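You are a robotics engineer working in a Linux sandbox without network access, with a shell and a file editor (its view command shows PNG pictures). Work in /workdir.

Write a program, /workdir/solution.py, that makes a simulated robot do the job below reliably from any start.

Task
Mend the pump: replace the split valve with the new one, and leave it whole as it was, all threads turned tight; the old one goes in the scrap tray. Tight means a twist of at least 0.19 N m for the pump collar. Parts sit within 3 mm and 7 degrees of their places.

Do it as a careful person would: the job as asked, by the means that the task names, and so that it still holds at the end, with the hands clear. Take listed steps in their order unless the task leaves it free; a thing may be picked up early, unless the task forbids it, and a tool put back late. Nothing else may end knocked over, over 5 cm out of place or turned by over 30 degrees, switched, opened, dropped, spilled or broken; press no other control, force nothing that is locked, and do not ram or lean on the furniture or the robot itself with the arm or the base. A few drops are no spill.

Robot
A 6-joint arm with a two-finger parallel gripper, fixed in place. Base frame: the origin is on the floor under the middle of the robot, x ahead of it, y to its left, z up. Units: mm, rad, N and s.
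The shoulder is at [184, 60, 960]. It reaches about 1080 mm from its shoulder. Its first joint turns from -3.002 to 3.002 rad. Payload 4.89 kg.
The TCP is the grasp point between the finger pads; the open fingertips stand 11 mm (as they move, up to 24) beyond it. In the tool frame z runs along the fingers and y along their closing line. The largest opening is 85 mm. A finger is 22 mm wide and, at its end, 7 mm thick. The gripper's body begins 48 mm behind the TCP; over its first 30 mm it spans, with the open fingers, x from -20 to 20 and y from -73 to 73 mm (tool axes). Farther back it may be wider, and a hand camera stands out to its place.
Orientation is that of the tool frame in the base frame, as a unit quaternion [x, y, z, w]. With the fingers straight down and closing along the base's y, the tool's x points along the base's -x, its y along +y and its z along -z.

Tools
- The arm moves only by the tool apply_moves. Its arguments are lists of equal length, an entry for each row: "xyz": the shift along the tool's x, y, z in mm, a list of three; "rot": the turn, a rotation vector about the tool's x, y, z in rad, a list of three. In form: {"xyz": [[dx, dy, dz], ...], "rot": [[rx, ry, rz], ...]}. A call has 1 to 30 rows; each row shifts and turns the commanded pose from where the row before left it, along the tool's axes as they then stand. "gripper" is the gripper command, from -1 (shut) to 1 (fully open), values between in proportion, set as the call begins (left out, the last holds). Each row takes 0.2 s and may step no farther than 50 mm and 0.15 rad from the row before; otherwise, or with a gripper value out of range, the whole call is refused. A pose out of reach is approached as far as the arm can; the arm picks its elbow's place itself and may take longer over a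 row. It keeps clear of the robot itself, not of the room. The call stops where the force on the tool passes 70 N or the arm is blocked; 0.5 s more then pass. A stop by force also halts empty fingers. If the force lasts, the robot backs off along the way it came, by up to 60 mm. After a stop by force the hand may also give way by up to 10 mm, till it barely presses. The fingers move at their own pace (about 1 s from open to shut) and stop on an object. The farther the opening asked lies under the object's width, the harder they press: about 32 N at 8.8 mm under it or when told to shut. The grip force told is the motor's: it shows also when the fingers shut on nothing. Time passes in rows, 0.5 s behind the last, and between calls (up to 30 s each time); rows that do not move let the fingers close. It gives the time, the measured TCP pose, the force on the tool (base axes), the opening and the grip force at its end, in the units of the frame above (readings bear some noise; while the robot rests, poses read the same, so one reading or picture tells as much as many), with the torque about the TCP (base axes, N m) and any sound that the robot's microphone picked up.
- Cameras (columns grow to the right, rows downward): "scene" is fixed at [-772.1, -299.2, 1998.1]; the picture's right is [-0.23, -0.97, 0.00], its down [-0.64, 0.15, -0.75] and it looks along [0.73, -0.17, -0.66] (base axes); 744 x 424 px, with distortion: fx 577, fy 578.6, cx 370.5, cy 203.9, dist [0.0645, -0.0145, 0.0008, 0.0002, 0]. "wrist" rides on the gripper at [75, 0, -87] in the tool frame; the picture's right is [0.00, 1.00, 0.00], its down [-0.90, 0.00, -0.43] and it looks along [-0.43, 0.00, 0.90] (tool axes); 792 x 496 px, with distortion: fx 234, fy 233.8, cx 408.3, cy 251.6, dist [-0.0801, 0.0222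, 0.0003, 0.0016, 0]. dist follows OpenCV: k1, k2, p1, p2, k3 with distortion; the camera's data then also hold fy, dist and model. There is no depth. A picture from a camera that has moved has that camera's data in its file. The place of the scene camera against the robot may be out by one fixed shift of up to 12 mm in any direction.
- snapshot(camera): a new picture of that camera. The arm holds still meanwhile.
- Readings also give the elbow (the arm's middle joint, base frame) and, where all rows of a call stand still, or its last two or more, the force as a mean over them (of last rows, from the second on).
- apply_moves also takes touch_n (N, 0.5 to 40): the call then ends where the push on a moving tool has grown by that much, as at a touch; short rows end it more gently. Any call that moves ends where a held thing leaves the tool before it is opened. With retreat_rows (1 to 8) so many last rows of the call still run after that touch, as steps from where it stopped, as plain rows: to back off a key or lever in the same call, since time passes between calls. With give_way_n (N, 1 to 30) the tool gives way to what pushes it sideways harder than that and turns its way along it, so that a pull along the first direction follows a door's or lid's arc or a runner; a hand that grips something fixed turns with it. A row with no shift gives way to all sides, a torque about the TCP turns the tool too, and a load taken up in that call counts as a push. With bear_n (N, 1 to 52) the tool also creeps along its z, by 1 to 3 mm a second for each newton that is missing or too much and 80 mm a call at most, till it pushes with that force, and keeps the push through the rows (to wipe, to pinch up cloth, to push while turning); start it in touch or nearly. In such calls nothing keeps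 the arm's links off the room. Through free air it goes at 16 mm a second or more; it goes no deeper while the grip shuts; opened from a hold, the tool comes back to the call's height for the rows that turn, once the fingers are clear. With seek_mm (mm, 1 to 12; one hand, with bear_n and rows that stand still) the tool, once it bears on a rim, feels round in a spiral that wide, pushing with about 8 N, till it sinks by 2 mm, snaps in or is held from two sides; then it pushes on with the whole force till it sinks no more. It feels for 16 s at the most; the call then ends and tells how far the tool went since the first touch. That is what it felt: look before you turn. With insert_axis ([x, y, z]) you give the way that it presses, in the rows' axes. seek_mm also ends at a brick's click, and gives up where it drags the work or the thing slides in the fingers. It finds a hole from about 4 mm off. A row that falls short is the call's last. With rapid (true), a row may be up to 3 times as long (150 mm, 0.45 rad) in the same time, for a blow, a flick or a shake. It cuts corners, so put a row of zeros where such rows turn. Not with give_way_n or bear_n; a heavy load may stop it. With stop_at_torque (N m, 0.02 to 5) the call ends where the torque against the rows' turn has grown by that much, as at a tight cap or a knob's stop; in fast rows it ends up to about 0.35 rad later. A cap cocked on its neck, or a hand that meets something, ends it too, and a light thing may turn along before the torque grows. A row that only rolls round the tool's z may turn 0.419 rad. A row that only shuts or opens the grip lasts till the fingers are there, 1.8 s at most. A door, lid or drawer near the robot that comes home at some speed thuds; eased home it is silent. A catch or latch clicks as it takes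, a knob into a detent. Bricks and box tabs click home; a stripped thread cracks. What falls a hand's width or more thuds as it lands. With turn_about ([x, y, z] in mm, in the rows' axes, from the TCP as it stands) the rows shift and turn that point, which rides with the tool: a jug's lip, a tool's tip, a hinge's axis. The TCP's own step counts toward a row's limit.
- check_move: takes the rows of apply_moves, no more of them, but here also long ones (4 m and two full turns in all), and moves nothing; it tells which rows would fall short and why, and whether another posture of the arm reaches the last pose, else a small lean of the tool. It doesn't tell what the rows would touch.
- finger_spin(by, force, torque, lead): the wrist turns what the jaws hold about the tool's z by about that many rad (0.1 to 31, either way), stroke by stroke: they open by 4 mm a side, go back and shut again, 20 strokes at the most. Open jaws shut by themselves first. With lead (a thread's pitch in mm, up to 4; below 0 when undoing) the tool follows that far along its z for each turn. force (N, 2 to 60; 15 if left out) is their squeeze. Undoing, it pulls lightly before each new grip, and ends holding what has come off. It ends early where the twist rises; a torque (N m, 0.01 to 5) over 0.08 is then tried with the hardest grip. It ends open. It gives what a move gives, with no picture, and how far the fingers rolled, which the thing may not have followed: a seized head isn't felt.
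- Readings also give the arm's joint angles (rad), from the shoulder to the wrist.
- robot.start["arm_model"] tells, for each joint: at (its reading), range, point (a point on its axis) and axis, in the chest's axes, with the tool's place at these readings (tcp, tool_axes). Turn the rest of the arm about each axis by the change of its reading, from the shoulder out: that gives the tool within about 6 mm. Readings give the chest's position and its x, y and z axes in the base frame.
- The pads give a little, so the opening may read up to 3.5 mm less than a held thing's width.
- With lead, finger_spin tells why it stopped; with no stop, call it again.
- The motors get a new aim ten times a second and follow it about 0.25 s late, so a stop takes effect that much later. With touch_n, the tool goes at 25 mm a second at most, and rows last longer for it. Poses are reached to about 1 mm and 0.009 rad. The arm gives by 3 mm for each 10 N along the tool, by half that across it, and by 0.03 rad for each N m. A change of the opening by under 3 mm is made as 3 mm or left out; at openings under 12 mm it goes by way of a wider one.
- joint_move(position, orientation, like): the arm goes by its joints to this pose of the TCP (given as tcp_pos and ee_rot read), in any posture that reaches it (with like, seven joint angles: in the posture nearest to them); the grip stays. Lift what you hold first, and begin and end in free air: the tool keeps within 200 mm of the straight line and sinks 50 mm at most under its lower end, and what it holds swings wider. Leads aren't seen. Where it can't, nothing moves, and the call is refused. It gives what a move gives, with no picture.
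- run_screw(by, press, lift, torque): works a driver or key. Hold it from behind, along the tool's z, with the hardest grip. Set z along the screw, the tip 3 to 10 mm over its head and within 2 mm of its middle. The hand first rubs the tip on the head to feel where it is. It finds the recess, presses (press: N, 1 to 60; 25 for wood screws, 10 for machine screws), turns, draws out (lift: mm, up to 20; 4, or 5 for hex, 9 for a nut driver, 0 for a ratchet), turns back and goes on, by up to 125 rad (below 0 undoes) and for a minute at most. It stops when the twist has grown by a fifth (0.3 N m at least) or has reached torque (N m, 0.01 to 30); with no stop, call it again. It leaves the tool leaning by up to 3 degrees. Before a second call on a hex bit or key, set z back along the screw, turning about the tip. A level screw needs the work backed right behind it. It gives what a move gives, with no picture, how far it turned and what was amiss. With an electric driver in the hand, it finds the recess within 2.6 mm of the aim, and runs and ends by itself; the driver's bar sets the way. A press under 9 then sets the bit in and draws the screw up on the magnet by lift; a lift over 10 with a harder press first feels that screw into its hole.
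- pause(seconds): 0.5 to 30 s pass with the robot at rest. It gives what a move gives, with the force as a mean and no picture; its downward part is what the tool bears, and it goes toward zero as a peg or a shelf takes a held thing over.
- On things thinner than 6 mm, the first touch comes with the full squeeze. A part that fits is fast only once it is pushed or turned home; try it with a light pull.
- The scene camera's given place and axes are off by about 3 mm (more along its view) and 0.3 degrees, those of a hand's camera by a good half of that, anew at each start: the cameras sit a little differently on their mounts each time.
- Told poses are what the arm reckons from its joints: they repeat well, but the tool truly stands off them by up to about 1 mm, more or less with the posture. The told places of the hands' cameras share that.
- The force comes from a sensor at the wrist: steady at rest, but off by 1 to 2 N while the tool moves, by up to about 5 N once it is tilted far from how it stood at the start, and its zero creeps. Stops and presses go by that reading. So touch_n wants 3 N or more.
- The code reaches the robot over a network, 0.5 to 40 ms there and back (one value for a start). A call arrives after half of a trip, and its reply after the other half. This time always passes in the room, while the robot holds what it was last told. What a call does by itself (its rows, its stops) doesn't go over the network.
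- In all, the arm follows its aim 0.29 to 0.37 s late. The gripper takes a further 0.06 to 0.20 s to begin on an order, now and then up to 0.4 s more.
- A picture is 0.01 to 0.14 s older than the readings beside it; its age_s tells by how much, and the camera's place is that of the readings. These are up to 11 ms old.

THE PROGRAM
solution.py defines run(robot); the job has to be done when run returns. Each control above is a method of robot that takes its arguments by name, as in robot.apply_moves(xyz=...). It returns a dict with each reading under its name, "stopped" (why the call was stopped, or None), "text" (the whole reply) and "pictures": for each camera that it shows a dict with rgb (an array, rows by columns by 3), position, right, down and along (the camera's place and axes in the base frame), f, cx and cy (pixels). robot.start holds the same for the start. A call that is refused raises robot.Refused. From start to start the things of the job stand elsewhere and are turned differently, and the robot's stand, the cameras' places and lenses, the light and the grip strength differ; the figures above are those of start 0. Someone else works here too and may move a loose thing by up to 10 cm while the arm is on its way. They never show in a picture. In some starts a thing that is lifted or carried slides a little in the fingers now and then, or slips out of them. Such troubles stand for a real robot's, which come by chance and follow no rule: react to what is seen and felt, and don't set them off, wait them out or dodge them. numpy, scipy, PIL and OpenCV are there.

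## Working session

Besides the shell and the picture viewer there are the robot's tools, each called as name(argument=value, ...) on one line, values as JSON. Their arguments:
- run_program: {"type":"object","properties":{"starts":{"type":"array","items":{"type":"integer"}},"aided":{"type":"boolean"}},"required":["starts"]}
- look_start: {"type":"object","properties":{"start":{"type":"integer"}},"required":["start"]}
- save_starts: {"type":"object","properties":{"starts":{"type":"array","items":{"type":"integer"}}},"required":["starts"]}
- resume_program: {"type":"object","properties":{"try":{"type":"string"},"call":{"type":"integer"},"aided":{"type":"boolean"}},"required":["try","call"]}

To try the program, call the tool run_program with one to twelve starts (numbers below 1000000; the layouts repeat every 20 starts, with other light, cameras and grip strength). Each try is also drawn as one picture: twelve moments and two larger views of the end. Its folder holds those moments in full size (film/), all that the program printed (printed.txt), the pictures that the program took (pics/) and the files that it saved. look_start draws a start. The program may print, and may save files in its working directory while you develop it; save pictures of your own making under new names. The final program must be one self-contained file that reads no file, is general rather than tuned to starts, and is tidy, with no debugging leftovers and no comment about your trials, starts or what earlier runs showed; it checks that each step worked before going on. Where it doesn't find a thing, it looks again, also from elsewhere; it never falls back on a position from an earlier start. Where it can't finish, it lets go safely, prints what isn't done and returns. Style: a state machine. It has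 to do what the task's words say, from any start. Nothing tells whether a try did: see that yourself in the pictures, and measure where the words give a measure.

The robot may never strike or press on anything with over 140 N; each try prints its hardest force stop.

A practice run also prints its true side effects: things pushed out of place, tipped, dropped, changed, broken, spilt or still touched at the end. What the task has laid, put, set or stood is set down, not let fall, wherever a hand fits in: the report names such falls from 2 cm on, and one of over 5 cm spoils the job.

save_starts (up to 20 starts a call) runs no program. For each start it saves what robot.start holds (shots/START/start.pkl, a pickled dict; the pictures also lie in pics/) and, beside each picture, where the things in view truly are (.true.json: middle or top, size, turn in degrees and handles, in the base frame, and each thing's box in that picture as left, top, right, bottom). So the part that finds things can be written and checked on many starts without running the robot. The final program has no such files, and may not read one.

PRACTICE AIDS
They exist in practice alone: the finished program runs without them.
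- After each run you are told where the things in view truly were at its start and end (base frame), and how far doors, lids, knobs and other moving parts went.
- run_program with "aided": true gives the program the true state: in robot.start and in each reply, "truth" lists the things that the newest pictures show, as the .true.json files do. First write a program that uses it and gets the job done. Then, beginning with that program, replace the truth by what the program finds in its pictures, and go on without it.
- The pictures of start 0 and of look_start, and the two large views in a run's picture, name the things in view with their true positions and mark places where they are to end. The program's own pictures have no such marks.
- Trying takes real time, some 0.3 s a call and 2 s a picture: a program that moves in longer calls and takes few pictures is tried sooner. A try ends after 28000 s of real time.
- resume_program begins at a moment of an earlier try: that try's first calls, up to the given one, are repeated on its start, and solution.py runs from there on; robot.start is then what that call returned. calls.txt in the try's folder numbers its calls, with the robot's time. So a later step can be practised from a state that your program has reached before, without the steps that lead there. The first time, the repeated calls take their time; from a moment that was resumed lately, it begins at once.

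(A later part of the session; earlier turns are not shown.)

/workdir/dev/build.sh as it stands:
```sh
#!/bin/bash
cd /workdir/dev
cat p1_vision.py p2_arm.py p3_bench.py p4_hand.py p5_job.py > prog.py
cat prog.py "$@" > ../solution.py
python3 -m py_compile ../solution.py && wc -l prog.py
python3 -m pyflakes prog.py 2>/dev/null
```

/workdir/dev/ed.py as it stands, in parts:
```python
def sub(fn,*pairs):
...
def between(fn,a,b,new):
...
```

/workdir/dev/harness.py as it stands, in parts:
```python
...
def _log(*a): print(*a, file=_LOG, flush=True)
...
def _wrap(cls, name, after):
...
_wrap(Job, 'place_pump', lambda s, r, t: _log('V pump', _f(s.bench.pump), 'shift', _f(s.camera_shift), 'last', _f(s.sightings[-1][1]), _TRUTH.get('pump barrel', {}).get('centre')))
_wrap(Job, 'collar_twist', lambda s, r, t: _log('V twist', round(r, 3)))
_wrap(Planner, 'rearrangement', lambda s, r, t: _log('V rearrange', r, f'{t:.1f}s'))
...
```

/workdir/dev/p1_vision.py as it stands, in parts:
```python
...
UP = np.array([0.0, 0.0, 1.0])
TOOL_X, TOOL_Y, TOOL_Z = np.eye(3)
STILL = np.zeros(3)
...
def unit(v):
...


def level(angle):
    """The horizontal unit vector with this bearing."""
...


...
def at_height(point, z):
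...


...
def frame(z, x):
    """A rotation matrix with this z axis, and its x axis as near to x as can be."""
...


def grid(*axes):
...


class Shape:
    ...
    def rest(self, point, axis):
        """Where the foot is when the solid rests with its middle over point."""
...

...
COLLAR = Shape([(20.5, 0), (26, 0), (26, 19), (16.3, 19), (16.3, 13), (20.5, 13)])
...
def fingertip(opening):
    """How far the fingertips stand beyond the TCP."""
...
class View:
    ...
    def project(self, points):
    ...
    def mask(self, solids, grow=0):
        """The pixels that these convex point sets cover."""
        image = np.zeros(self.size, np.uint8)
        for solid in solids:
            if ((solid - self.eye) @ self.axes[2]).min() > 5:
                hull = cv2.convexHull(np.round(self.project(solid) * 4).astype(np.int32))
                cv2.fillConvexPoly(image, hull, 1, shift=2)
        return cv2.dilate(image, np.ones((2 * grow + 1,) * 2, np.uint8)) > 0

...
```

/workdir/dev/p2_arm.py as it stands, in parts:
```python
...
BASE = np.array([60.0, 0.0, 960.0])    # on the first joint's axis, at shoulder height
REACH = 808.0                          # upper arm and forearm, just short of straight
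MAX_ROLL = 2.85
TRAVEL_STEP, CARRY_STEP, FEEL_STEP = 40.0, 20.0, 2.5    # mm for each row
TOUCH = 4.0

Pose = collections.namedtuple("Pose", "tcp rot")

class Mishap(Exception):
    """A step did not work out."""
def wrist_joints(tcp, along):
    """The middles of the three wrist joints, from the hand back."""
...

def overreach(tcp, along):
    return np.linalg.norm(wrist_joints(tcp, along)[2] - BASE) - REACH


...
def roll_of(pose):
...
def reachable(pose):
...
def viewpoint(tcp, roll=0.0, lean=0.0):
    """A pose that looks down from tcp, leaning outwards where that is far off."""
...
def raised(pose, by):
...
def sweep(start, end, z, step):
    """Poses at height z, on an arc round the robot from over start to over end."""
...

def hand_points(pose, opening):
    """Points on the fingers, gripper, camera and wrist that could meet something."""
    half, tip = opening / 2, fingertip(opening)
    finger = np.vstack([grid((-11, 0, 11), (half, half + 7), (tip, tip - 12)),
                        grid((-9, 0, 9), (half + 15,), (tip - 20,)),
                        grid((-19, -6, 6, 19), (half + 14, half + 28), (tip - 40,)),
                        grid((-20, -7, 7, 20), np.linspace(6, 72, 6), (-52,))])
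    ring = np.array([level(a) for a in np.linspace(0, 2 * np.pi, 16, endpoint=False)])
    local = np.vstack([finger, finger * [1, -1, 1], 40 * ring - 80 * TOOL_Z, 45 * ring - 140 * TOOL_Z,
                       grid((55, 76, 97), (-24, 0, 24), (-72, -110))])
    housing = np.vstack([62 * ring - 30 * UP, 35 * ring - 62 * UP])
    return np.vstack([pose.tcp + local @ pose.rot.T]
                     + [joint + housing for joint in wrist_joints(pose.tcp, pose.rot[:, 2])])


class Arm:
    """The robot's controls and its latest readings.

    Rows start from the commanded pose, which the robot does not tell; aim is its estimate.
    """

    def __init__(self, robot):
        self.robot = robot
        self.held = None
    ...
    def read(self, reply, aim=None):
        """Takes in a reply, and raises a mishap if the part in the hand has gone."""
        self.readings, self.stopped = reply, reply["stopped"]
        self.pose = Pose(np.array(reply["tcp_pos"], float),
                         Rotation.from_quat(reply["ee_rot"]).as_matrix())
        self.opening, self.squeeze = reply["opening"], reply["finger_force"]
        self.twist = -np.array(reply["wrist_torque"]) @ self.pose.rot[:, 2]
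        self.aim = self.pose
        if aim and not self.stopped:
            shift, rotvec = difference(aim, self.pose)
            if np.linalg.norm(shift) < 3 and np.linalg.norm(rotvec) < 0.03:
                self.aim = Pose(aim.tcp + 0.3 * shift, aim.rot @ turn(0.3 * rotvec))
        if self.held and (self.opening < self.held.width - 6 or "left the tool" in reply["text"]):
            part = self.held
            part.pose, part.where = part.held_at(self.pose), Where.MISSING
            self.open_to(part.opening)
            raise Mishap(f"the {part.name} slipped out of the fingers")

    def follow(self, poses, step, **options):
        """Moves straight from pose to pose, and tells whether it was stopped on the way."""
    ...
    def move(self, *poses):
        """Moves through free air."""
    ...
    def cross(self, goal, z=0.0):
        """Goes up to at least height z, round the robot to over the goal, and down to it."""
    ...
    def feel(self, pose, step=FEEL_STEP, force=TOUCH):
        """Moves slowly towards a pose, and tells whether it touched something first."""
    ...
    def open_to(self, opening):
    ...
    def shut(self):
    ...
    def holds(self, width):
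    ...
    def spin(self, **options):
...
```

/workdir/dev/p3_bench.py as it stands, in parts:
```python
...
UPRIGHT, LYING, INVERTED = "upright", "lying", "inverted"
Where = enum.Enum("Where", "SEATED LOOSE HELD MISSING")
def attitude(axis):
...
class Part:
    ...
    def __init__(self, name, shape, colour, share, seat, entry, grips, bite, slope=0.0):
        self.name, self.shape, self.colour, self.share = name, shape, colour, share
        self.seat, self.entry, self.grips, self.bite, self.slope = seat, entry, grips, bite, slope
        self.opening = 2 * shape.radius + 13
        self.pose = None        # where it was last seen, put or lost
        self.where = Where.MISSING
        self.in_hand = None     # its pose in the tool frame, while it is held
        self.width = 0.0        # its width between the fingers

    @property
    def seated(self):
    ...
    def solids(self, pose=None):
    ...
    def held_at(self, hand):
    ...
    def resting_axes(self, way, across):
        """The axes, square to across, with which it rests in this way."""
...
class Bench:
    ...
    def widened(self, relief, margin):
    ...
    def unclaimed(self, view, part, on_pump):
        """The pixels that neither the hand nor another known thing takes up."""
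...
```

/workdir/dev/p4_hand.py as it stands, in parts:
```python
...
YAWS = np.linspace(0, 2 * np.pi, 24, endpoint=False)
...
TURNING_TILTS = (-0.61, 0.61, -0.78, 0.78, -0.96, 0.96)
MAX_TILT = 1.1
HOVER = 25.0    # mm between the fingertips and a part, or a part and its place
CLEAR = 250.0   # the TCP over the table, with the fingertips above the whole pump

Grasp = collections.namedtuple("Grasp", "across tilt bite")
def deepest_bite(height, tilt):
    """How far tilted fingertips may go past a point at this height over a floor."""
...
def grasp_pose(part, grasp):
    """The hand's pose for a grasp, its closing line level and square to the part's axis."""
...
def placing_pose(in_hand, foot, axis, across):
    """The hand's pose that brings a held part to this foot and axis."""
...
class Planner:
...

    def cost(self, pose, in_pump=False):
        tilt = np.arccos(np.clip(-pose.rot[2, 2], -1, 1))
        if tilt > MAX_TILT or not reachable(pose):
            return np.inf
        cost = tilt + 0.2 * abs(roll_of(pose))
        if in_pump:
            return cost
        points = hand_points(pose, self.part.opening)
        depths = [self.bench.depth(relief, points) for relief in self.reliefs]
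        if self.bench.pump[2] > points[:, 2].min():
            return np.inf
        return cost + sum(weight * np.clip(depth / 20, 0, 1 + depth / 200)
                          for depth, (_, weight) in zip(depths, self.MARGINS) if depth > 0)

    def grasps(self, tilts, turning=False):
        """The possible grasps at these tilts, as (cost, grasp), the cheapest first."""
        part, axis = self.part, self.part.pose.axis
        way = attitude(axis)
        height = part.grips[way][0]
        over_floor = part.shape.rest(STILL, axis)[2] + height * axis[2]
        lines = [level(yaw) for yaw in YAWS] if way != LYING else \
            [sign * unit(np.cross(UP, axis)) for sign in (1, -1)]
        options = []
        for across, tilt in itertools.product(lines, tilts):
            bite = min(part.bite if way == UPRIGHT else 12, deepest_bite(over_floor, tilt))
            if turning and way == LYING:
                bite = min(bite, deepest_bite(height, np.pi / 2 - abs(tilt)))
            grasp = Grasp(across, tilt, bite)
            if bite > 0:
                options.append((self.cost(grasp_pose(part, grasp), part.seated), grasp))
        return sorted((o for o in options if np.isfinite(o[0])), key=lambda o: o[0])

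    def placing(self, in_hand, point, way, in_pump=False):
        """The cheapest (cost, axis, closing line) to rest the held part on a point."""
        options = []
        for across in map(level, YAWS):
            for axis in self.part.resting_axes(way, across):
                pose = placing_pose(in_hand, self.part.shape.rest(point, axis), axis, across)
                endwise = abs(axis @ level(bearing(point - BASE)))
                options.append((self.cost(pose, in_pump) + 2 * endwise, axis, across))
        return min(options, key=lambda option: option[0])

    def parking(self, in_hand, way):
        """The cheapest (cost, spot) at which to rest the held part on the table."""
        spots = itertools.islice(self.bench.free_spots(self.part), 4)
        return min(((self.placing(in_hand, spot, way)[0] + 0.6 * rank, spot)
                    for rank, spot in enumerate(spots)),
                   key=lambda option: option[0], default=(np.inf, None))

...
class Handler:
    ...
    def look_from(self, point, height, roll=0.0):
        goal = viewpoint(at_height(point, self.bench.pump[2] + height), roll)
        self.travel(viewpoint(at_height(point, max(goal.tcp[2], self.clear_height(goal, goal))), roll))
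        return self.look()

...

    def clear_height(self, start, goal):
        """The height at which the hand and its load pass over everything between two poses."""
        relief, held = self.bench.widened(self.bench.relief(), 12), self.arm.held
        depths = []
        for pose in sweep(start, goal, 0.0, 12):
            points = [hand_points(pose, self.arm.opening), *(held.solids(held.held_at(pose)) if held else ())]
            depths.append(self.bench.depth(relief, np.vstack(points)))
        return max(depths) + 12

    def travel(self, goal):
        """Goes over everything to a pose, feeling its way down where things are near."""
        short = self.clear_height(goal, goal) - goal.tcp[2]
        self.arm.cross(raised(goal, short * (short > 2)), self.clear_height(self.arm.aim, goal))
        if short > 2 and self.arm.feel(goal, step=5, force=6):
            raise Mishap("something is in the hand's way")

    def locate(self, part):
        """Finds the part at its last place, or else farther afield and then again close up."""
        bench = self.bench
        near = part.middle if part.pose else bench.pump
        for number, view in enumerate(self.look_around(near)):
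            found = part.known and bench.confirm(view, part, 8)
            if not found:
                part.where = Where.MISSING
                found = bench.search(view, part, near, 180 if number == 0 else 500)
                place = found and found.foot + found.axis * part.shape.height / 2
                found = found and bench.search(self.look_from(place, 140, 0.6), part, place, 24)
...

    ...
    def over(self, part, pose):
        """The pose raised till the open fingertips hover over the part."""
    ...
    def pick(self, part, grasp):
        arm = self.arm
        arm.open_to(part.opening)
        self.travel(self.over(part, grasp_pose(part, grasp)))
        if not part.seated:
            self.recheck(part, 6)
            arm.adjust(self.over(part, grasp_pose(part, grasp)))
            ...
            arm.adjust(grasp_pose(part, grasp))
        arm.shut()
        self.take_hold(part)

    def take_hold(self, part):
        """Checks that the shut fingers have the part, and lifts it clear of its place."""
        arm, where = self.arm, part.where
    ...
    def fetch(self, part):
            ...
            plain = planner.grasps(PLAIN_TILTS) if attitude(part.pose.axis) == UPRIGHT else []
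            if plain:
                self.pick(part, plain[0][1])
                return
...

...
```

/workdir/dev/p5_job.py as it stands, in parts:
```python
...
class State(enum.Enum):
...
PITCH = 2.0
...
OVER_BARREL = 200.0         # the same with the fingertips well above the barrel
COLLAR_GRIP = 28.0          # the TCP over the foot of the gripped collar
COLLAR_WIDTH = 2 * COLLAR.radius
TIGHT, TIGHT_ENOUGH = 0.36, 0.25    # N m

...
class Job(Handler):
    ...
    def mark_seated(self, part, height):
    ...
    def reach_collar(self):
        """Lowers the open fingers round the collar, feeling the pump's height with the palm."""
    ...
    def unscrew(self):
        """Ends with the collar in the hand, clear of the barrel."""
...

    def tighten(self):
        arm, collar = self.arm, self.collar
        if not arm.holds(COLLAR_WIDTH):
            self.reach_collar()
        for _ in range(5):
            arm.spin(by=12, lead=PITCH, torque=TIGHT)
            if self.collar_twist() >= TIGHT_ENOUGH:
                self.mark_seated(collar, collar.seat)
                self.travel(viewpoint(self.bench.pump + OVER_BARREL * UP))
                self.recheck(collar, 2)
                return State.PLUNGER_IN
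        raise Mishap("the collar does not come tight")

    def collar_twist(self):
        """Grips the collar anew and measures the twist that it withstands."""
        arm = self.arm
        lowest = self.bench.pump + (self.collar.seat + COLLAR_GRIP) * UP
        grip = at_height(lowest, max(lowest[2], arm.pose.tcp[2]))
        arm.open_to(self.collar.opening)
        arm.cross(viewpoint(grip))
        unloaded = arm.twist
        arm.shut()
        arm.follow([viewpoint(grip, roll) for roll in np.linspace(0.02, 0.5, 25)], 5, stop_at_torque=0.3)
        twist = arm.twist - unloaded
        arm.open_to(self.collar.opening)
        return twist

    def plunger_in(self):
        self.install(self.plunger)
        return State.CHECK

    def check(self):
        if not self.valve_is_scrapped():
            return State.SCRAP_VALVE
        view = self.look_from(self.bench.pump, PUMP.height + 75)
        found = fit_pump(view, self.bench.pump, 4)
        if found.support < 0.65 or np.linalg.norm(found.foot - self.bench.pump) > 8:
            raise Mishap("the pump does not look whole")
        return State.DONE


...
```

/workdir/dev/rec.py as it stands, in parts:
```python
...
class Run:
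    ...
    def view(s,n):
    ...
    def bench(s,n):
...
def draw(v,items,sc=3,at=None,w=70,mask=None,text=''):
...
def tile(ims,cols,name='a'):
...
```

View /workdir/pics/a.png

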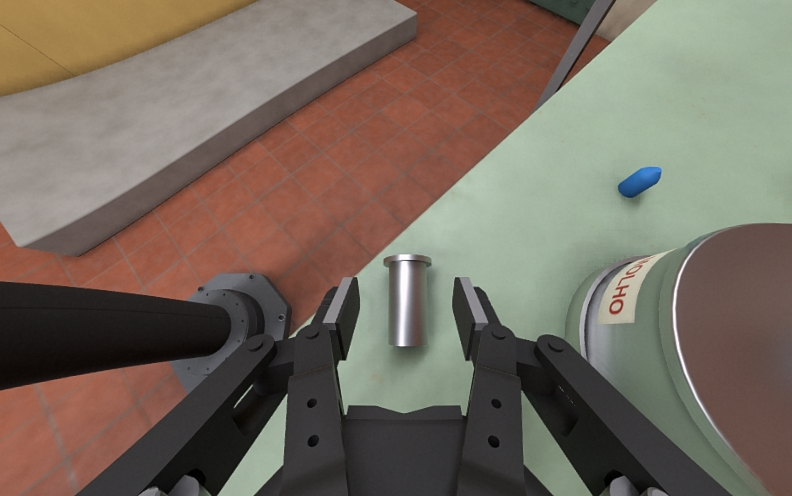

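```bash
cd /workdir/dev; cat > t1.py <<'E'
exec(open('rec.py').read())
r=Run('015_start3')
ims=[]
for n in (130,133):
    b,ps=r.bench(n);v=r.view(n);p=ps['new valve']
    ims.append(draw(v,[(p.shape,p.pose)],sc=1,mask=b.unclaimed(v,p,False)))
    print(b.pump,v.eye,v.tcp)
tile(ims,2)
E
python3 t1.py
```

```text
[ 646.58343229 -407.0710565   739.6997257 ] [ 684.55056812 -377.37094794  908.24870001] [ 760.2 -377.   821.5]
[ 646.58343229 -407.0710565   739.6997257 ] [ 685.054265   -378.46842376  866.74870001] [ 760.5 -377.3  780. ]
```

View /workdir/pics/a.png

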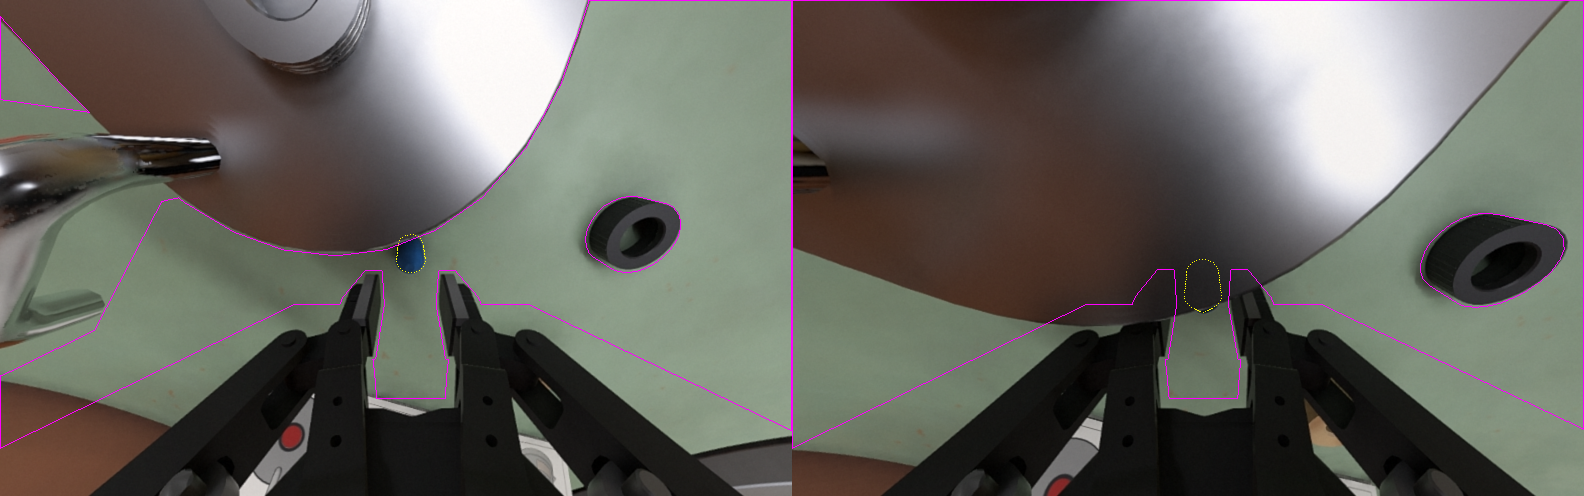

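```bash
cd /workdir/dev; cat ed.py; cat > e9.py <<'E'
from ed import *
sub('p1_vision.py','''            if ((solid - self.eye) @ self.axes[2]).min() > 5:
                hull = cv2.convexHull(np.round(self.project(solid) * 4).astype(np.int32))
''','''            ahead = solid[(solid - self.eye) @ self.axes[2] > 5]
            if len(ahead) > 2:
                hull = cv2.convexHull(np.round(self.project(ahead) * 4).astype(np.int32))
''')
sub('p2_arm.py','self.twist = -np.array(','self.twist = np.array(',
'''TOUCH = 4.0
''','''TOUCH = 4.0
CAMERA = np.array([75.0, 0.0, -87.0])    # in the tool frame
''')
between('p2_arm.py','def hand_points(','class Arm','''def hand_points(pose, opening):
    """Points on the fingers, gripper, camera and wrist that could meet something."""
    half, tip = opening / 2, fingertip(opening)
    finger = np.vstack([grid((-11, 0, 11), (half, half + 7), (tip, tip - 12)),
                        grid((-9, 0, 9), (half + 15,), (tip - 20,)),
                        grid((-19, -6, 6, 19), (half + 14, half + 28), (tip - 40,)),
                        grid((-20, -7, 7, 20), np.linspace(6, 72, 6), (-52, -70))])
    local = np.vstack([finger, finger * [1, -1, 1], HAND_BODY])
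    return np.vstack([pose.tcp + local @ pose.rot.T]
                     + [joint + WRIST_HOUSING for joint in wrist_joints(pose.tcp, pose.rot[:, 2])])


''')
sub('p2_arm.py','''CAMERA = np.array([75.0, 0.0, -87.0])    # in the tool frame
''','''RING = np.array([level(angle) for angle in np.linspace(0, 2 * np.pi, 16, endpoint=False)])
WRIST_HOUSING = np.vstack([62 * RING - 30 * UP, 42 * RING - 55 * UP, 20 * RING - 62 * UP])
# In the tool frame: the camera, and points on its box and on the gripper's body.
CAMERA = np.array([75.0, 0.0, -87.0])
HAND_BODY = np.vstack([grid((55, 76, 97), (-24, 0, 24), (-72, -91, -110))]
                      + [43 * RING - back * TOOL_Z for back in range(80, 200, 22)])
''')
between('p4_hand.py','    def cost(self, pose','    def parking(','''    def cost(self, pose, in_pump=False):
        """How awkward a pose of the hand is: leaning, cramped, or with its view blocked."""
        tilt = np.arccos(np.clip(-pose.rot[2, 2], -1, 1))
        if tilt > MAX_TILT or not reachable(pose):
            return np.inf
        cost = tilt + 0.2 * abs(roll_of(pose))
        if in_pump:
            return cost
        points = hand_points(pose, self.part.opening)
        if self.bench.pump[2] > points[:, 2].min():
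            return np.inf
        sight_line = np.linspace(pose.tcp + 12 * pose.rot[:, 2], pose.tcp + pose.rot @ CAMERA, 12)
        cost += 4 * (self.bench.depth(self.reliefs[1], sight_line) > 0)
        depths = [self.bench.depth(relief, points) for relief in self.reliefs]
        return cost + sum(weight * np.clip(depth / 20, 0, 1 + depth / 200)
                          for depth, (_, weight) in zip(depths, self.MARGINS) if depth > 0)

    def grasps(self, tilts, turning=False):
        """The possible grasps at these tilts, as (cost, grasp), the cheapest first."""
        part, axis = self.part, self.part.pose.axis
        way = attitude(axis)
        height = part.grips[way][0]
        over_floor = part.shape.rest(STILL, axis)[2] + height * axis[2]
        lines = [level(yaw) for yaw in YAWS] if way != LYING else \\
            [sign * unit(np.cross(UP, axis)) for sign in (1, -1)]
        options = []
        for across, tilt in itertools.product(lines, tilts):
            bite = min(part.bite if way == UPRIGHT else 12, deepest_bite(over_floor, tilt))
            if turning and way == LYING:
                bite = min(bite, deepest_bite(height, np.pi / 2 - abs(tilt)))
            grasp = Grasp(across, tilt, bite)
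            pose = grasp_pose(part, grasp)
            like_failed = sum(np.trace(rot.T @ pose.rot) > 2.6 for rot in part.failed)
            if bite > 0:
                options.append((self.cost(pose, part.seated) + 2 * like_failed, grasp))
        return sorted((o for o in options if np.isfinite(o[0])), key=lambda o: o[0])

    def righting(self, foot, axis):
        """The cost of the slanting grasp that would stand the part up from lying here."""
        along = -unit(axis + UP)
        pose = Pose(foot + self.part.grips[LYING][0] * axis - 16 * along, frame(along, UP))
        return min(self.cost(pose), 20)

    def placing(self, in_hand, point, way, in_pump=False):
        """The cheapest (cost, axis, closing line) to rest the held part on a point."""
        options = []
        for across in map(level, YAWS):
            for axis in self.part.resting_axes(way, across):
                foot = self.part.shape.rest(point, axis)
                cost = self.cost(placing_pose(in_hand, foot, axis, across), in_pump)
                if way == LYING and np.isfinite(cost):
                    cost += self.righting(foot, axis)
                options.append((cost, axis, across))
        return min(options, key=lambda option: option[0])

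''')
sub('p3_bench.py','''        self.width = 0.0        # its width between the fingers
''','''        self.width = 0.0        # its width between the fingers
        self.failed = []        # the hand's rotations in grasps that did not get hold of it
''')
sub('p4_hand.py','''        arm.open_to(part.opening)
        self.travel(self.over(part, grasp_pose(part, grasp)))
''','''        arm.open_to(part.opening)
        part.failed.append(grasp_pose(part, grasp).rot)
        self.travel(self.over(part, grasp_pose(part, grasp)))
''','''        arm.shut()
        self.take_hold(part)

''','''        arm.shut()
        self.take_hold(part)
        part.failed.clear()

''','''            if plain:
''','''            if plain and (part.seated or plain[0][0] < CRAMPED):
''','''MAX_TILT = 1.1
''','''MAX_TILT = 1.1
CRAMPED = 12.0  # the cost of a grasp for which the part is better moved first
''')
between('p5_job.py','    def tighten(','    def plunger_in(','''    def tighten(self):
        arm, collar = self.arm, self.collar
        if not collar.seated:
            return State.COLLAR_ON
        if not arm.holds(COLLAR_WIDTH):
            self.reach_collar()
        for _ in range(4):
            arm.spin(by=24, lead=PITCH, torque=SPIN_TORQUE)
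            if self.collar_is_tight():
                break
        else:
            raise Mishap("the collar does not come tight")
        self.mark_seated(collar, self.feel_collar())
        if collar.pose.foot[2] > self.bench.pump[2] + collar.seat + 2.5:
            self.unscrew()
            raise Mishap("the collar came tight before it was home")
        arm.move(viewpoint(self.bench.pump + OVER_BARREL * UP))
        return State.PLUNGER_IN

    def collar_is_tight(self):
        """Grips the collar anew and tries whether it withstands the proof torque."""
        arm = self.arm
        lowest = self.bench.pump + (self.collar.seat + COLLAR_GRIP) * UP
        grip = at_height(lowest, max(lowest[2], arm.pose.tcp[2]))
        arm.open_to(self.collar.opening)
        arm.cross(viewpoint(grip))
        unloaded = arm.twist
        arm.shut()
        turning = [viewpoint(grip, roll) for roll in np.linspace(0.02, 0.5, 25)]
        stopped = arm.follow(turning, 5, stop_at_torque=PROOF_TORQUE)
        tight = stopped and arm.holds(COLLAR_WIDTH) and arm.twist - unloaded > 0.1
        arm.open_to(self.collar.opening)
        return tight

    def feel_collar(self):
        """The height of the collar's foot over the table, felt with the fingertips on its top."""
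        arm, opening = self.arm, 38.0
        home = self.bench.pump + (self.collar.seat + COLLAR.height + fingertip(opening)) * UP
        arm.move(viewpoint(home + 16 * UP))
        arm.open_to(opening)
        if not arm.feel(viewpoint(home - 8 * UP), step=2):
            self.collar.where = Where.MISSING
            raise Mishap("the collar is not on the pump")
        return self.collar.seat + arm.pose.tcp[2] - home[2]

''')
sub('p5_job.py','TIGHT, TIGHT_ENOUGH = 0.36, 0.25    # N m','SPIN_TORQUE, PROOF_TORQUE = 0.36, 0.3    # N m')
sub('harness.py',"_wrap(Job, 'collar_twist', lambda s, r, t: _log('V twist', round(r, 3)))","_wrap(Job, 'collar_is_tight', lambda s, r, t: _log('V tight', r))\n_wrap(Job, 'feel_collar', lambda s, r, t: _log('V collar height', round(r, 2)))")
E
python3 e9.py && ./build.sh harness.py
```

```text
def sub(fn,*pairs):
    s=open(fn).read()
    for a,b in zip(pairs[::2],pairs[1::2]):
        assert s.count(a)==1,(fn,s.count(a),a)
        s=s.replace(a,b)
    open(fn,'w').write(s)
def between(fn,a,b,new):
    s=open(fn).read();i=s.index(a);j=s.index(b,i) if b else len(s)
    open(fn,'w').write(s[:i]+new+s[j:])
1490 prog.py
```

run_program(starts=[0,3,13,12,2,4], aided=true)

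```text
start 0: the program ran to its end; ended at 297 s after 110 calls; force stops 8, the hardest at 123 N; side effects: spump valve is still touched; picture: runs/016_start0/film.png
truly, at the start (base frame, mm): new valve middle [757.0, -648.0, 757.0], turned -104.0 degrees; pump barrel middle [520.0, -645.0, 869.0], turned 180.0 degrees; pump plunger middle [520.0, -645.0, 904.0], turned 180.0 degrees; pump collar middle [520.0, -645.0, 838.0], turned 180.0 degrees; plunger top middle [520.0, -645.0, 939.0], turned 180.0 degrees; spump scrap top [203.0, -638.0, 744.0], turned -164.0 degrees
truly, at the end (base frame, mm): new valve middle [556.0, -708.0, 839.0], turned -114.0 degrees; pump barrel middle [372.0, -482.0, 772.0], turned 165.0 degrees; pump plunger middle [337.0, -773.0, 773.0], turned 166.0 degrees; pump collar middle [344.0, -621.0, 749.0], turned -172.0 degrees; plunger top middle [337.0, -773.0, 808.0], turned 166.0 degrees; split valve middle [202.0, -635.0, 761.0], turned 150.0 degrees; spump scrap top [203.0, -638.0, 744.0], turned -164.0 degrees; plunger rest middle [789.0, -717.0, 754.0], turned -179.0 degrees; sauce pump leaflet middle [827.0, -926.0, 873.0], turned -162.0 degrees; scrap tray middle [203.0, -638.0, 755.0], turned -164.0 degrees
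Trying to fit the new valve: the new valve is not where it was.
Trying to fit the new valve: the arm was stopped: stopped in row 13: the force on the tool passed its limit at 83 N (the readings are from after the stop); the commanded pose is now the measured one.
Trying to fit the new valve: the arm was stopped: stopped in row 7: the force on the tool passed its limit at 123 N (the readings are from after the stop); the commanded pose is now the measured one.
Trying to fit the new valve: the arm was stopped: stopped in row 5: the force on the tool passed its limit at 97 N (the readings are from after the stop); the commanded pose is now the measured one.
Trying to fit the new valve: the arm was stopped: stopped in row 5: the force on the tool passed its limit at 81 N (the readings are from after the stop); the commanded pose is now the measured one.
Trying to fit the new valve: the arm was stopped: stopped in row 4: the force on the tool passed its limit at 106 N (the readings are from after the stop); the commanded pose is now the measured one.
Trying to fit the new valve: the arm was stopped: stopped in row 5: the force on the tool passed its limit at 81 N (the readings are from after the stop); the commanded pose is now the measured one.
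Trying to fit the new valve: the arm was stopped: stopped in row 5: the force on the tool passed its limit at 94 N (the readings are from after the stop); the commanded pose is now the measured one.
While letting go: the arm was stopped: stopped in row 5: the force on the tool passed its limit at 82 N (the readings are from after the stop); the commanded pose is now the measured one.
Not done: fit the new valve; put the barrel back; put the collar back; tighten the collar; put the plunger back; check the finished work.
calls 110 clock 297.3

start 3: the program ran to its end; ended at 577 s after 224 calls; force stops 0; side effects: none; picture: runs/016_start3/film.png
truly, at the start (base frame, mm): pump barrel middle [647.0, -407.0, 869.0], turned -135.0 degrees; pump plunger middle [647.0, -407.0, 904.0], turned -135.0 degrees; pump collar middle [647.0, -407.0, 838.0], turned -135.0 degrees; plunger top middle [647.0, -407.0, 939.0], turned -135.0 degrees; spump scrap top [562.0, -726.0, 744.0], turned -105.0 degrees
truly, at the end (base frame, mm): pump barrel middle [647.0, -407.0, 869.0], turned 32.0 degrees; pump plunger middle [647.0, -407.0, 904.0], turned -135.0 degrees; pump collar middle [647.0, -407.0, 838.0], turned -125.0 degrees; plunger top middle [647.0, -407.0, 939.0], turned -135.0 degrees; split valve middle [558.0, -724.0, 761.0], turned -120.0 degrees; spump scrap top [562.0, -726.0, 744.0], turned -105.0 degrees; plunger rest middle [887.0, -265.0, 754.0], turned -135.0 degrees; scrap tray middle [562.0, -726.0, 755.0], turned -105.0 degrees
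Trying to put the barrel back: the barrel slipped out of the fingers.
The pump is mended and the split valve is in the scrap tray.
calls 224 clock 576.8

start 13: the program ran to its end; ended at 480 s after 182 calls; force stops 0; side effects: none; picture: runs/016_start13/film.png
truly, at the start (base frame, mm): new valve middle [749.0, -550.0, 757.0], turned 120.0 degrees; pump barrel middle [620.0, -645.0, 869.0], turned 180.0 degrees; pump plunger middle [620.0, -645.0, 904.0], turned 180.0 degrees; pump collar middle [620.0, -645.0, 838.0], turned 180.0 degrees; plunger top middle [620.0, -645.0, 939.0], turned 180.0 degrees; spump scrap top [359.0, -739.0, 744.0], turned -172.0 degrees
truly, at the end (base frame, mm): pump barrel middle [620.0, -646.0, 869.0], turned 179.0 degrees; pump plunger middle [619.0, -646.0, 904.0], turned -180.0 degrees; pump collar middle [620.0, -645.0, 838.0], turned 165.0 degrees; plunger top middle [619.0, -646.0, 939.0], turned -180.0 degrees; split valve middle [357.0, -739.0, 761.0], turned 165.0 degrees; spump scrap top [359.0, -739.0, 744.0], turned -172.0 degrees; plunger rest middle [890.0, -715.0, 754.0], turned 180.0 degrees; scrap tray middle [359.0, -739.0, 755.0], turned -172.0 degrees; sauce pump leaflet middle [892.0, -897.0, 873.0], turned -175.0 degrees
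The pump is mended and the split valve is in the scrap tray.
calls 182 clock 480.1

start 12: the program ran to its end; ended at 631 s after 239 calls; force stops 0; side effects: none; picture: runs/016_start12/film.png
truly, at the start (base frame, mm): new valve middle [371.0, 543.0, 757.0], turned 125.0 degrees; pump barrel middle [530.0, 545.0, 869.0], turned 0.0 degrees; pump plunger middle [530.0, 545.0, 904.0], turned 0.0 degrees; pump collar middle [530.0, 545.0, 838.0], turned 0.0 degrees; plunger top middle [530.0, 545.0, 939.0], turned 0.0 degrees; spump scrap top [727.0, 519.0, 744.0], turned 14.0 degrees; plunger rest middle [260.0, 615.0, 754.0], turned 0.0 degrees
truly, at the end (base frame, mm): pump barrel middle [530.0, 544.0, 869.0], turned -2.0 degrees; pump plunger middle [530.0, 544.0, 904.0], turned 0.0 degrees; pump collar middle [530.0, 545.0, 838.0], turned 4.0 degrees; plunger top middle [530.0, 544.0, 939.0], turned 0.0 degrees; split valve middle [723.0, 519.0, 761.0], turned -15.0 degrees; spump scrap top [727.0, 519.0, 744.0], turned 14.0 degrees; scrap tray middle [727.0, 519.0, 755.0], turned 14.0 degrees; plunger rest middle [260.0, 615.0, 754.0], turned 0.0 degrees; sauce pump leaflet middle [327.0, 818.0, 873.0], turned 6.0 degrees
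Trying to lift the barrel off: the barrel slipped out of the fingers.
The pump is mended and the split valve is in the scrap tray.
calls 239 clock 630.5

start 2: the program ran to its end; ended at 547 s after 206 calls; force stops 0; side effects: none; picture: runs/016_start2/film.png
truly, at the start (base frame, mm): new valve middle [671.0, -433.0, 757.0], turned 38.0 degrees; pump barrel middle [570.0, -495.0, 869.0], turned 180.0 degrees; pump plunger middle [570.0, -495.0, 904.0], turned 180.0 degrees; pump collar middle [570.0, -495.0, 838.0], turned 180.0 degrees; plunger top middle [570.0, -495.0, 939.0], turned 180.0 degrees; spump scrap top [395.0, -472.0, 744.0], turned -179.0 degrees
truly, at the end (base frame, mm): pump barrel middle [570.0, -496.0, 869.0], turned -175.0 degrees; pump plunger middle [570.0, -496.0, 904.0], turned -180.0 degrees; pump collar middle [570.0, -495.0, 838.0], turned 108.0 degrees; plunger top middle [570.0, -496.0, 939.0], turned -180.0 degrees; split valve middle [397.0, -470.0, 761.0], turned 149.0 degrees; spump scrap top [395.0, -472.0, 744.0], turned -179.0 degrees; scrap tray middle [395.0, -472.0, 755.0], turned -179.0 degrees; plunger rest middle [840.0, -565.0, 754.0], turned 180.0 degrees; sauce pump leaflet middle [855.0, -748.0, 873.0], turned -174.0 degrees
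Trying to put the barrel back: the barrel slipped out of the fingers.
Trying to put the collar back: the collar is not where it was.
The pump is mended and the split valve is in the scrap tray.
calls 206 clock 546.5

start 4: the program ran to its end; ended at 540 s after 204 calls; force stops 0; side effects: none; picture: runs/016_start4/film.png
truly, at the start (base frame, mm): new valve middle [610.0, -703.0, 757.0], turned 109.0 degrees; pump barrel middle [520.0, -595.0, 869.0], turned 180.0 degrees; pump plunger middle [520.0, -595.0, 904.0], turned 180.0 degrees; pump collar middle [520.0, -595.0, 838.0], turned 180.0 degrees; plunger top middle [520.0, -595.0, 939.0], turned 180.0 degrees; spump scrap top [318.0, -680.0, 744.0], turned -172.0 degrees
truly, at the end (base frame, mm): pump barrel middle [520.0, -595.0, 869.0], turned 178.0 degrees; pump plunger middle [520.0, -595.0, 904.0], turned -179.0 degrees; pump collar middle [520.0, -595.0, 838.0], turned -97.0 degrees; plunger top middle [520.0, -595.0, 939.0], turned -179.0 degrees; split valve middle [318.0, -678.0, 761.0], turned 166.0 degrees; spump scrap top [318.0, -680.0, 744.0], turned -172.0 degrees; scrap tray middle [318.0, -680.0, 755.0], turned -172.0 degrees; plunger rest middle [790.0, -665.0, 754.0], turned 180.0 degrees
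Trying to lift the barrel off: the barrel slipped out of the fingers.
Trying to put the collar back: the collar is not where it was.
The pump is mended and the split valve is in the scrap tray.
calls 204 clock 540.0
```

```bash
cd /workdir; sed -n '/^S VALVE_IN/,$p' runs/016_start0/log.txt | cut -c1-250 | head -48
```

```text
S VALVE_IN
 79 t250 apply 19  (757.1 -649.4 908.5) j0.00 F(0 -1 -0) Tz0.02 op32.9 0.1
 80 t251 apply 2  (756.8 -650.5 908.3) j0.00 F(0 -0 -1) Tz0.00 op32.9 0.1
V confirm @81 new valve OK (757.6 -648.4 739.8) ax(0.00 0.00 1.00) sc2.22 su1.00 col0.80 err(0.6 -0.4 -0.2) truetilt 0 0.1s
 82 t253 apply 4  (754.0 -643.0 909.0) j-0.11 F(1 -1 -0) Tz-0.01 op32.9 0.1
 83 t254 apply 4  (755.3 -645.8 823.5) j-0.11 F(0 -1 -0) Tz0.00 op32.9 0.0
V confirm @84 new valve NO (758.7 -650.1 739.8) ax(0.00 0.00 1.00) sc0.14 su0.09 col0.00 err(-53.3 7.9 -0.2) truetilt 0 0.1s
M VALVE_IN @84 the new valve is not where it was
 85 t261 apply 30 {'touch_n': 15} (740.4 -631.2 969.0) j-0.11 F(0 -0 -1) Tz-0.01 op32.9 0.1
 86 t263 apply 5 {'touch_n': 15} (738.5 -629.4 988.4) j-0.11 F(1 -0 -1) Tz-0.02 op32.9 0.1
S VALVE_IN
 87 t264 apply 4  (743.5 -634.1 988.6) j0.00 F(0 -0 -0) Tz0.00 op32.9 0.1
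 88 t265 apply 3  (758.1 -647.5 909.4) j0.00 F(0 -0 -0) Tz0.00 op32.9 0.0
V search @89 new valve OK (831.8 -662.2 739.8) ax(0.00 0.00 1.00) sc2.28 su1.00 col0.77 err(0.8 -1.2 -0.2) truetilt 0 0.6s
 90 t269 apply 9  (823.1 -654.9 908.6) j0.60 F(0 -0 -1) Tz0.01 op32.9 0.1
 91 t270 apply 2  (825.8 -656.9 878.9) j0.60 F(0 -1 -0) Tz0.00 op32.9 0.0
V search @92 new valve OK (831.1 -661.9 739.8) ax(0.00 0.00 1.00) sc2.23 su1.00 col0.85 err(0.1 -0.9 -0.2) truetilt 0 0.7s
V rearrange (Grasp(across=array([0.70710678, 0.70710678, 0.        ]), tilt=-0.65, bite=6.2), 'upright') 0.3s
 93 t273 apply 9  (823.9 -654.2 880.0) j-0.05 F(1 -1 -1) Tz0.01 op32.9 0.0
 94 t274 apply 3  (823.5 -653.7 823.3) j-0.05 F(1 -1 0) Tz0.01 op32.9 0.0
V confirm @95 new valve OK (831.4 -662.3 739.8) ax(0.00 0.00 1.00) sc2.48 su1.00 col0.86 err(0.4 -1.3 -0.2) truetilt 0 0.2s
 96 t275 apply 2  (823.3 -655.0 824.4) j-0.06 F(1 -1 -1) Tz0.01 op32.9 0.0
 97 t278 apply 11 {'touch_n': 6} (823.4 -654.9 775.3) j-0.06 F(1 -1 -0) Tz0.02 op32.9 0.2
V confirm @98 new valve OK (831.9 -662.6 739.8) ax(0.00 0.00 1.00) sc2.65 su1.00 col0.86 err(0.9 -1.6 -0.2) truetilt 0 0.2s
 99 t280 apply 2  (824.2 -655.2 776.4) j-0.05 F(1 -1 -0) Tz0.02 op32.9 0.0
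 100 t281 apply 1 {'gripper': -1.0} (824.2 -655.2 776.4) j-0.05 F(1 -1 -0) Tz0.03 op19.2 31.9
 101 t282 apply 4 {'touch_n': 20} (824.4 -655.1 788.9) j-0.05 F(0 -1 -1) Tz0.00 op19.2 32.3
 102 t283 apply 2  (824.2 -655.1 801.5) j-0.05 F(1 -1 -1) Tz-0.01 op19.2 31.5
 103 t286 apply 28  (651.1 -694.6 808.0) j0.03 F(3 -1 -0) Tz-0.09 op19.2 31.4 stopped in row 13: the force on the tool passed its limit at 83 N (the readings are from after the stop); the commanded pose is now the measured one
M VALVE_IN @103 the arm was stopped: stopped in row 13: the force on the tool passed its limit at 83 N (the readings are from after the stop); the commanded pose is now the measured one
 104 t289 apply 18  (591.8 -707.4 821.1) j-0.08 F(6 -1 1) Tz-0.18 op19.2 31.9 stopped in row 7: the force on the tool passed its limit at 123 N (the readings are from after the stop); the commanded pose is now the measured one
 105 t290 apply 14  (581.9 -705.8 832.5) j-0.11 F(6 3 2) Tz-0.26 op19.2 31.6 stopped in row 5: the force on the tool passed its limit at 97 N (the readings are from after the stop); the commanded pose is now the measured one
 106 t291 apply 14  (575.8 -703.3 838.6) j-0.13 F(8 0 0) Tz-0.23 op19.2 31.7 stopped in row 5: the force on the tool passed its limit at 81 N (the readings are from after the stop); the commanded pose is now the measured one
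 107 t293 apply 14  (571.1 -701.1 843.4) j-0.14 F(7 3 2) Tz-0.23 op18.9 32.2 stopped in row 4: the force on the tool passed its limit at 106 N (the readings are from after the stop); the commanded pose is now the measured one
 108 t294 apply 13  (560.2 -700.5 850.4) j-0.15 F(-1 -0 1) Tz-0.05 op18.3 32.1 stopped in row 5: the force on the tool passed its limit at 81 N (the readings are from after the stop); the commanded pose is now the measured one
 109 t296 apply 13  (550.5 -698.8 853.7) j-0.17 F(8 -1 -2) Tz-0.10 op18.3 31.7 stopped in row 5: the force on the tool passed its limit at 94 N (the readings are from after the stop); the commanded pose is now the measured one
 110 t297 apply 12  (547.0 -693.7 855.6) j-0.19 F(8 3 -1) Tz-0.06 op18.3 31.4 stopped in row 5: the force on the tool passed its limit at 82 N (the readings are from after the stop); the commanded pose is now the measured one
```

View /workdir/runs/016_start0/film.png

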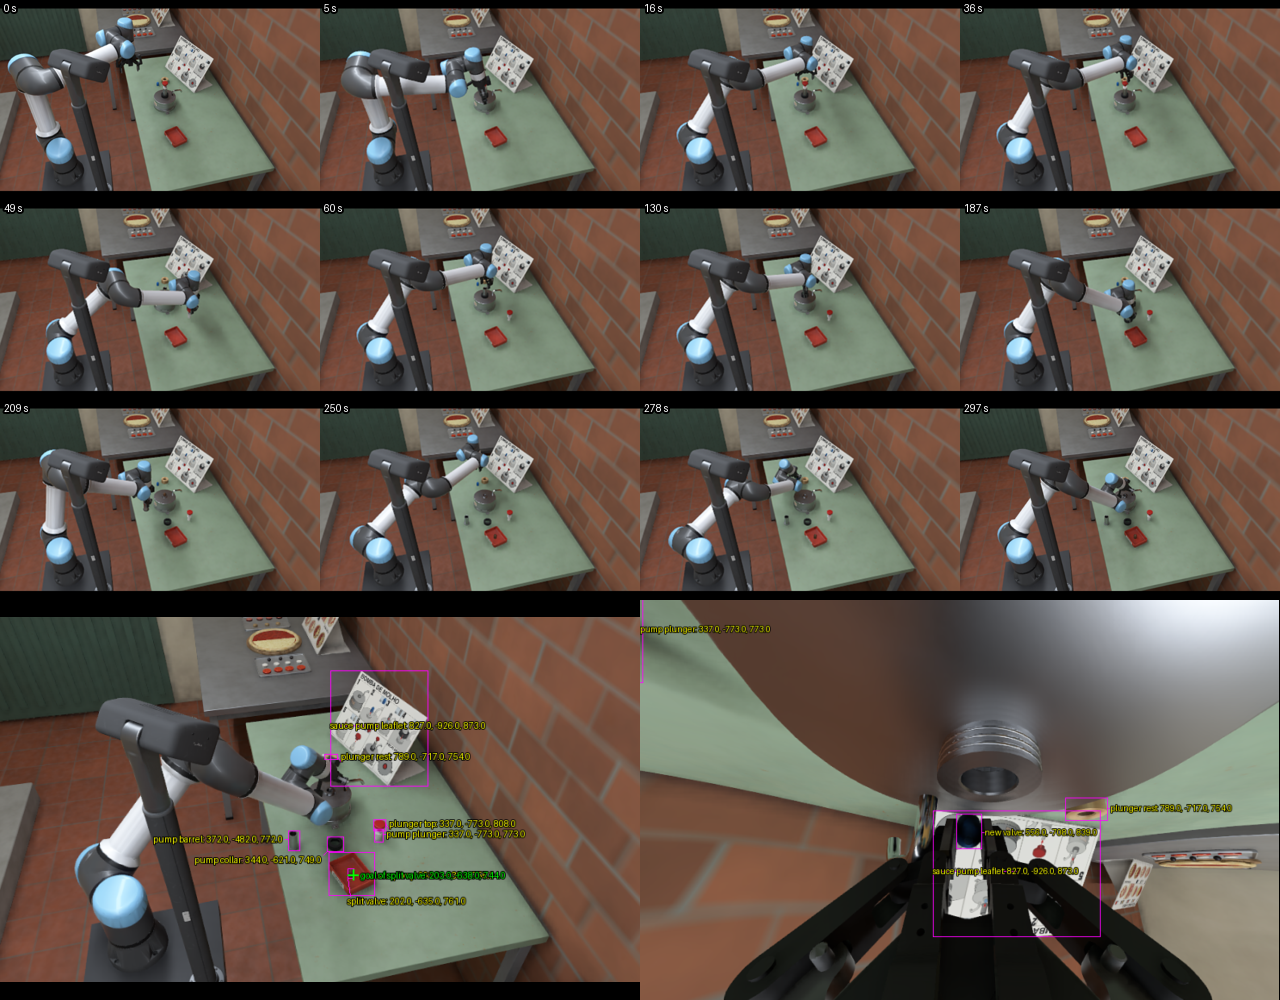

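```bash
cd /workdir/dev; cat > e9.py <<'E'
from ed import *
sub('p2_arm.py','''REACH = 808.0                          # upper arm and forearm, just short of straight
''','''UPPER_ARM, FOREARM = 425.0, 392.0
REACH = UPPER_ARM + FOREARM - 9        # just short of straight
''','''def overreach(''','''def elbow(wrist):
    """The middle of the elbow, given that of the wrist joint next to it."""
    length = np.linalg.norm(wrist - BASE)
    along = (length ** 2 + UPPER_ARM ** 2 - FOREARM ** 2) / (2 * length)
    rise = np.sqrt(max(UPPER_ARM ** 2 - along ** 2, 0))
    return BASE + frame(unit(wrist - BASE), UP) @ [rise, 0, along]


def overreach(''','''"""Points on the fingers, gripper, camera and wrist that could meet something."""''',
'''"""Points on the fingers, gripper, camera, wrist and forearm that could meet something."""''',
'''    return np.vstack([pose.tcp + local @ pose.rot.T]
                     + [joint + WRIST_HOUSING for joint in wrist_joints(pose.tcp, pose.rot[:, 2])])
''','''    joints = wrist_joints(pose.tcp, pose.rot[:, 2])
    forearm = np.linspace(joints[2], elbow(joints[2]), 12)[2:, None] + 32 * RING[::4] - 45 * UP
    return np.vstack([pose.tcp + local @ pose.rot.T, *forearm]
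                     + [joint + WRIST_HOUSING for joint in joints])
''')
between('p4_hand.py','    def clear_height(','    def locate(','''    def clear_height(self, start, goal):
        """The height at which the hand and its load pass over everything between two poses."""
        relief, held = self.bench.widened(self.bench.relief(), 16), self.arm.held
        z = max(start.tcp[2], goal.tcp[2])
        for _ in range(3):
            points = []
            for pose in sweep(start, goal, z, 12):
                points.append(hand_points(pose, self.arm.opening))
                points += held.solids(held.held_at(pose)) if held else []
            lack = self.bench.depth(relief, np.vstack(points)) + HEADROOM
            if lack < 2:
                break
            z += lack
        return z

    def travel(self, goal):
        """Goes over everything to a pose, feeling its way down where things are near."""
        above = raised(goal, self.clear_height(goal, goal) - goal.tcp[2])
        self.arm.cross(above, self.clear_height(self.arm.aim, above))
        if above.tcp[2] > goal.tcp[2] and self.arm.feel(goal, step=5, force=6):
            raise Mishap("something is in the hand's way")

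''')
sub('p4_hand.py','''HOVER = 25.0    # mm between the fingertips and a part, or a part and its place
''','''HOVER = 25.0    # mm between the fingertips and a part, or a part and its place
HEADROOM = 18.0  # mm over whatever the hand or its load passes
''','''        self.travel(viewpoint(at_height(point, max(goal.tcp[2], self.clear_height(goal, goal))), roll))
''','''        self.travel(viewpoint(at_height(point, self.clear_height(goal, goal)), roll))
''')
E
python3 e9.py; ./build.sh harness.py
cat > maps.py <<'E'
exec(open('rec.py').read())
ims=[]
for name in sys.argv[1:]:
    r=Run(name);n=sorted(r.states)[len(r.states)//2];b,ps=r.bench(n)
    rel=b.relief();im=cv2.applyColorMap(np.clip(rel*0.94,0,255).astype(np.uint8),cv2.COLORMAP_JET)
    cs,_=cv2.findContours(b.top.astype(np.uint8),0,1);cv2.drawContours(im,cs,-1,(255,255,255),1)
    cv2.line(im,(150,150),tuple((150+30*unit(BASE-b.pump)[:2]).astype(int).tolist()),(255,255,255))
    im=np.ascontiguousarray(im[::-1]);cv2.putText(im,name,(3,12),0,0.4,(255,255,255));ims.append(im)
tile(ims,min(len(ims),5))
E
python3 maps.py 016_start0 016_start3 016_start13 016_start12 016_start2 016_start4
```

```text
1508 prog.py
```

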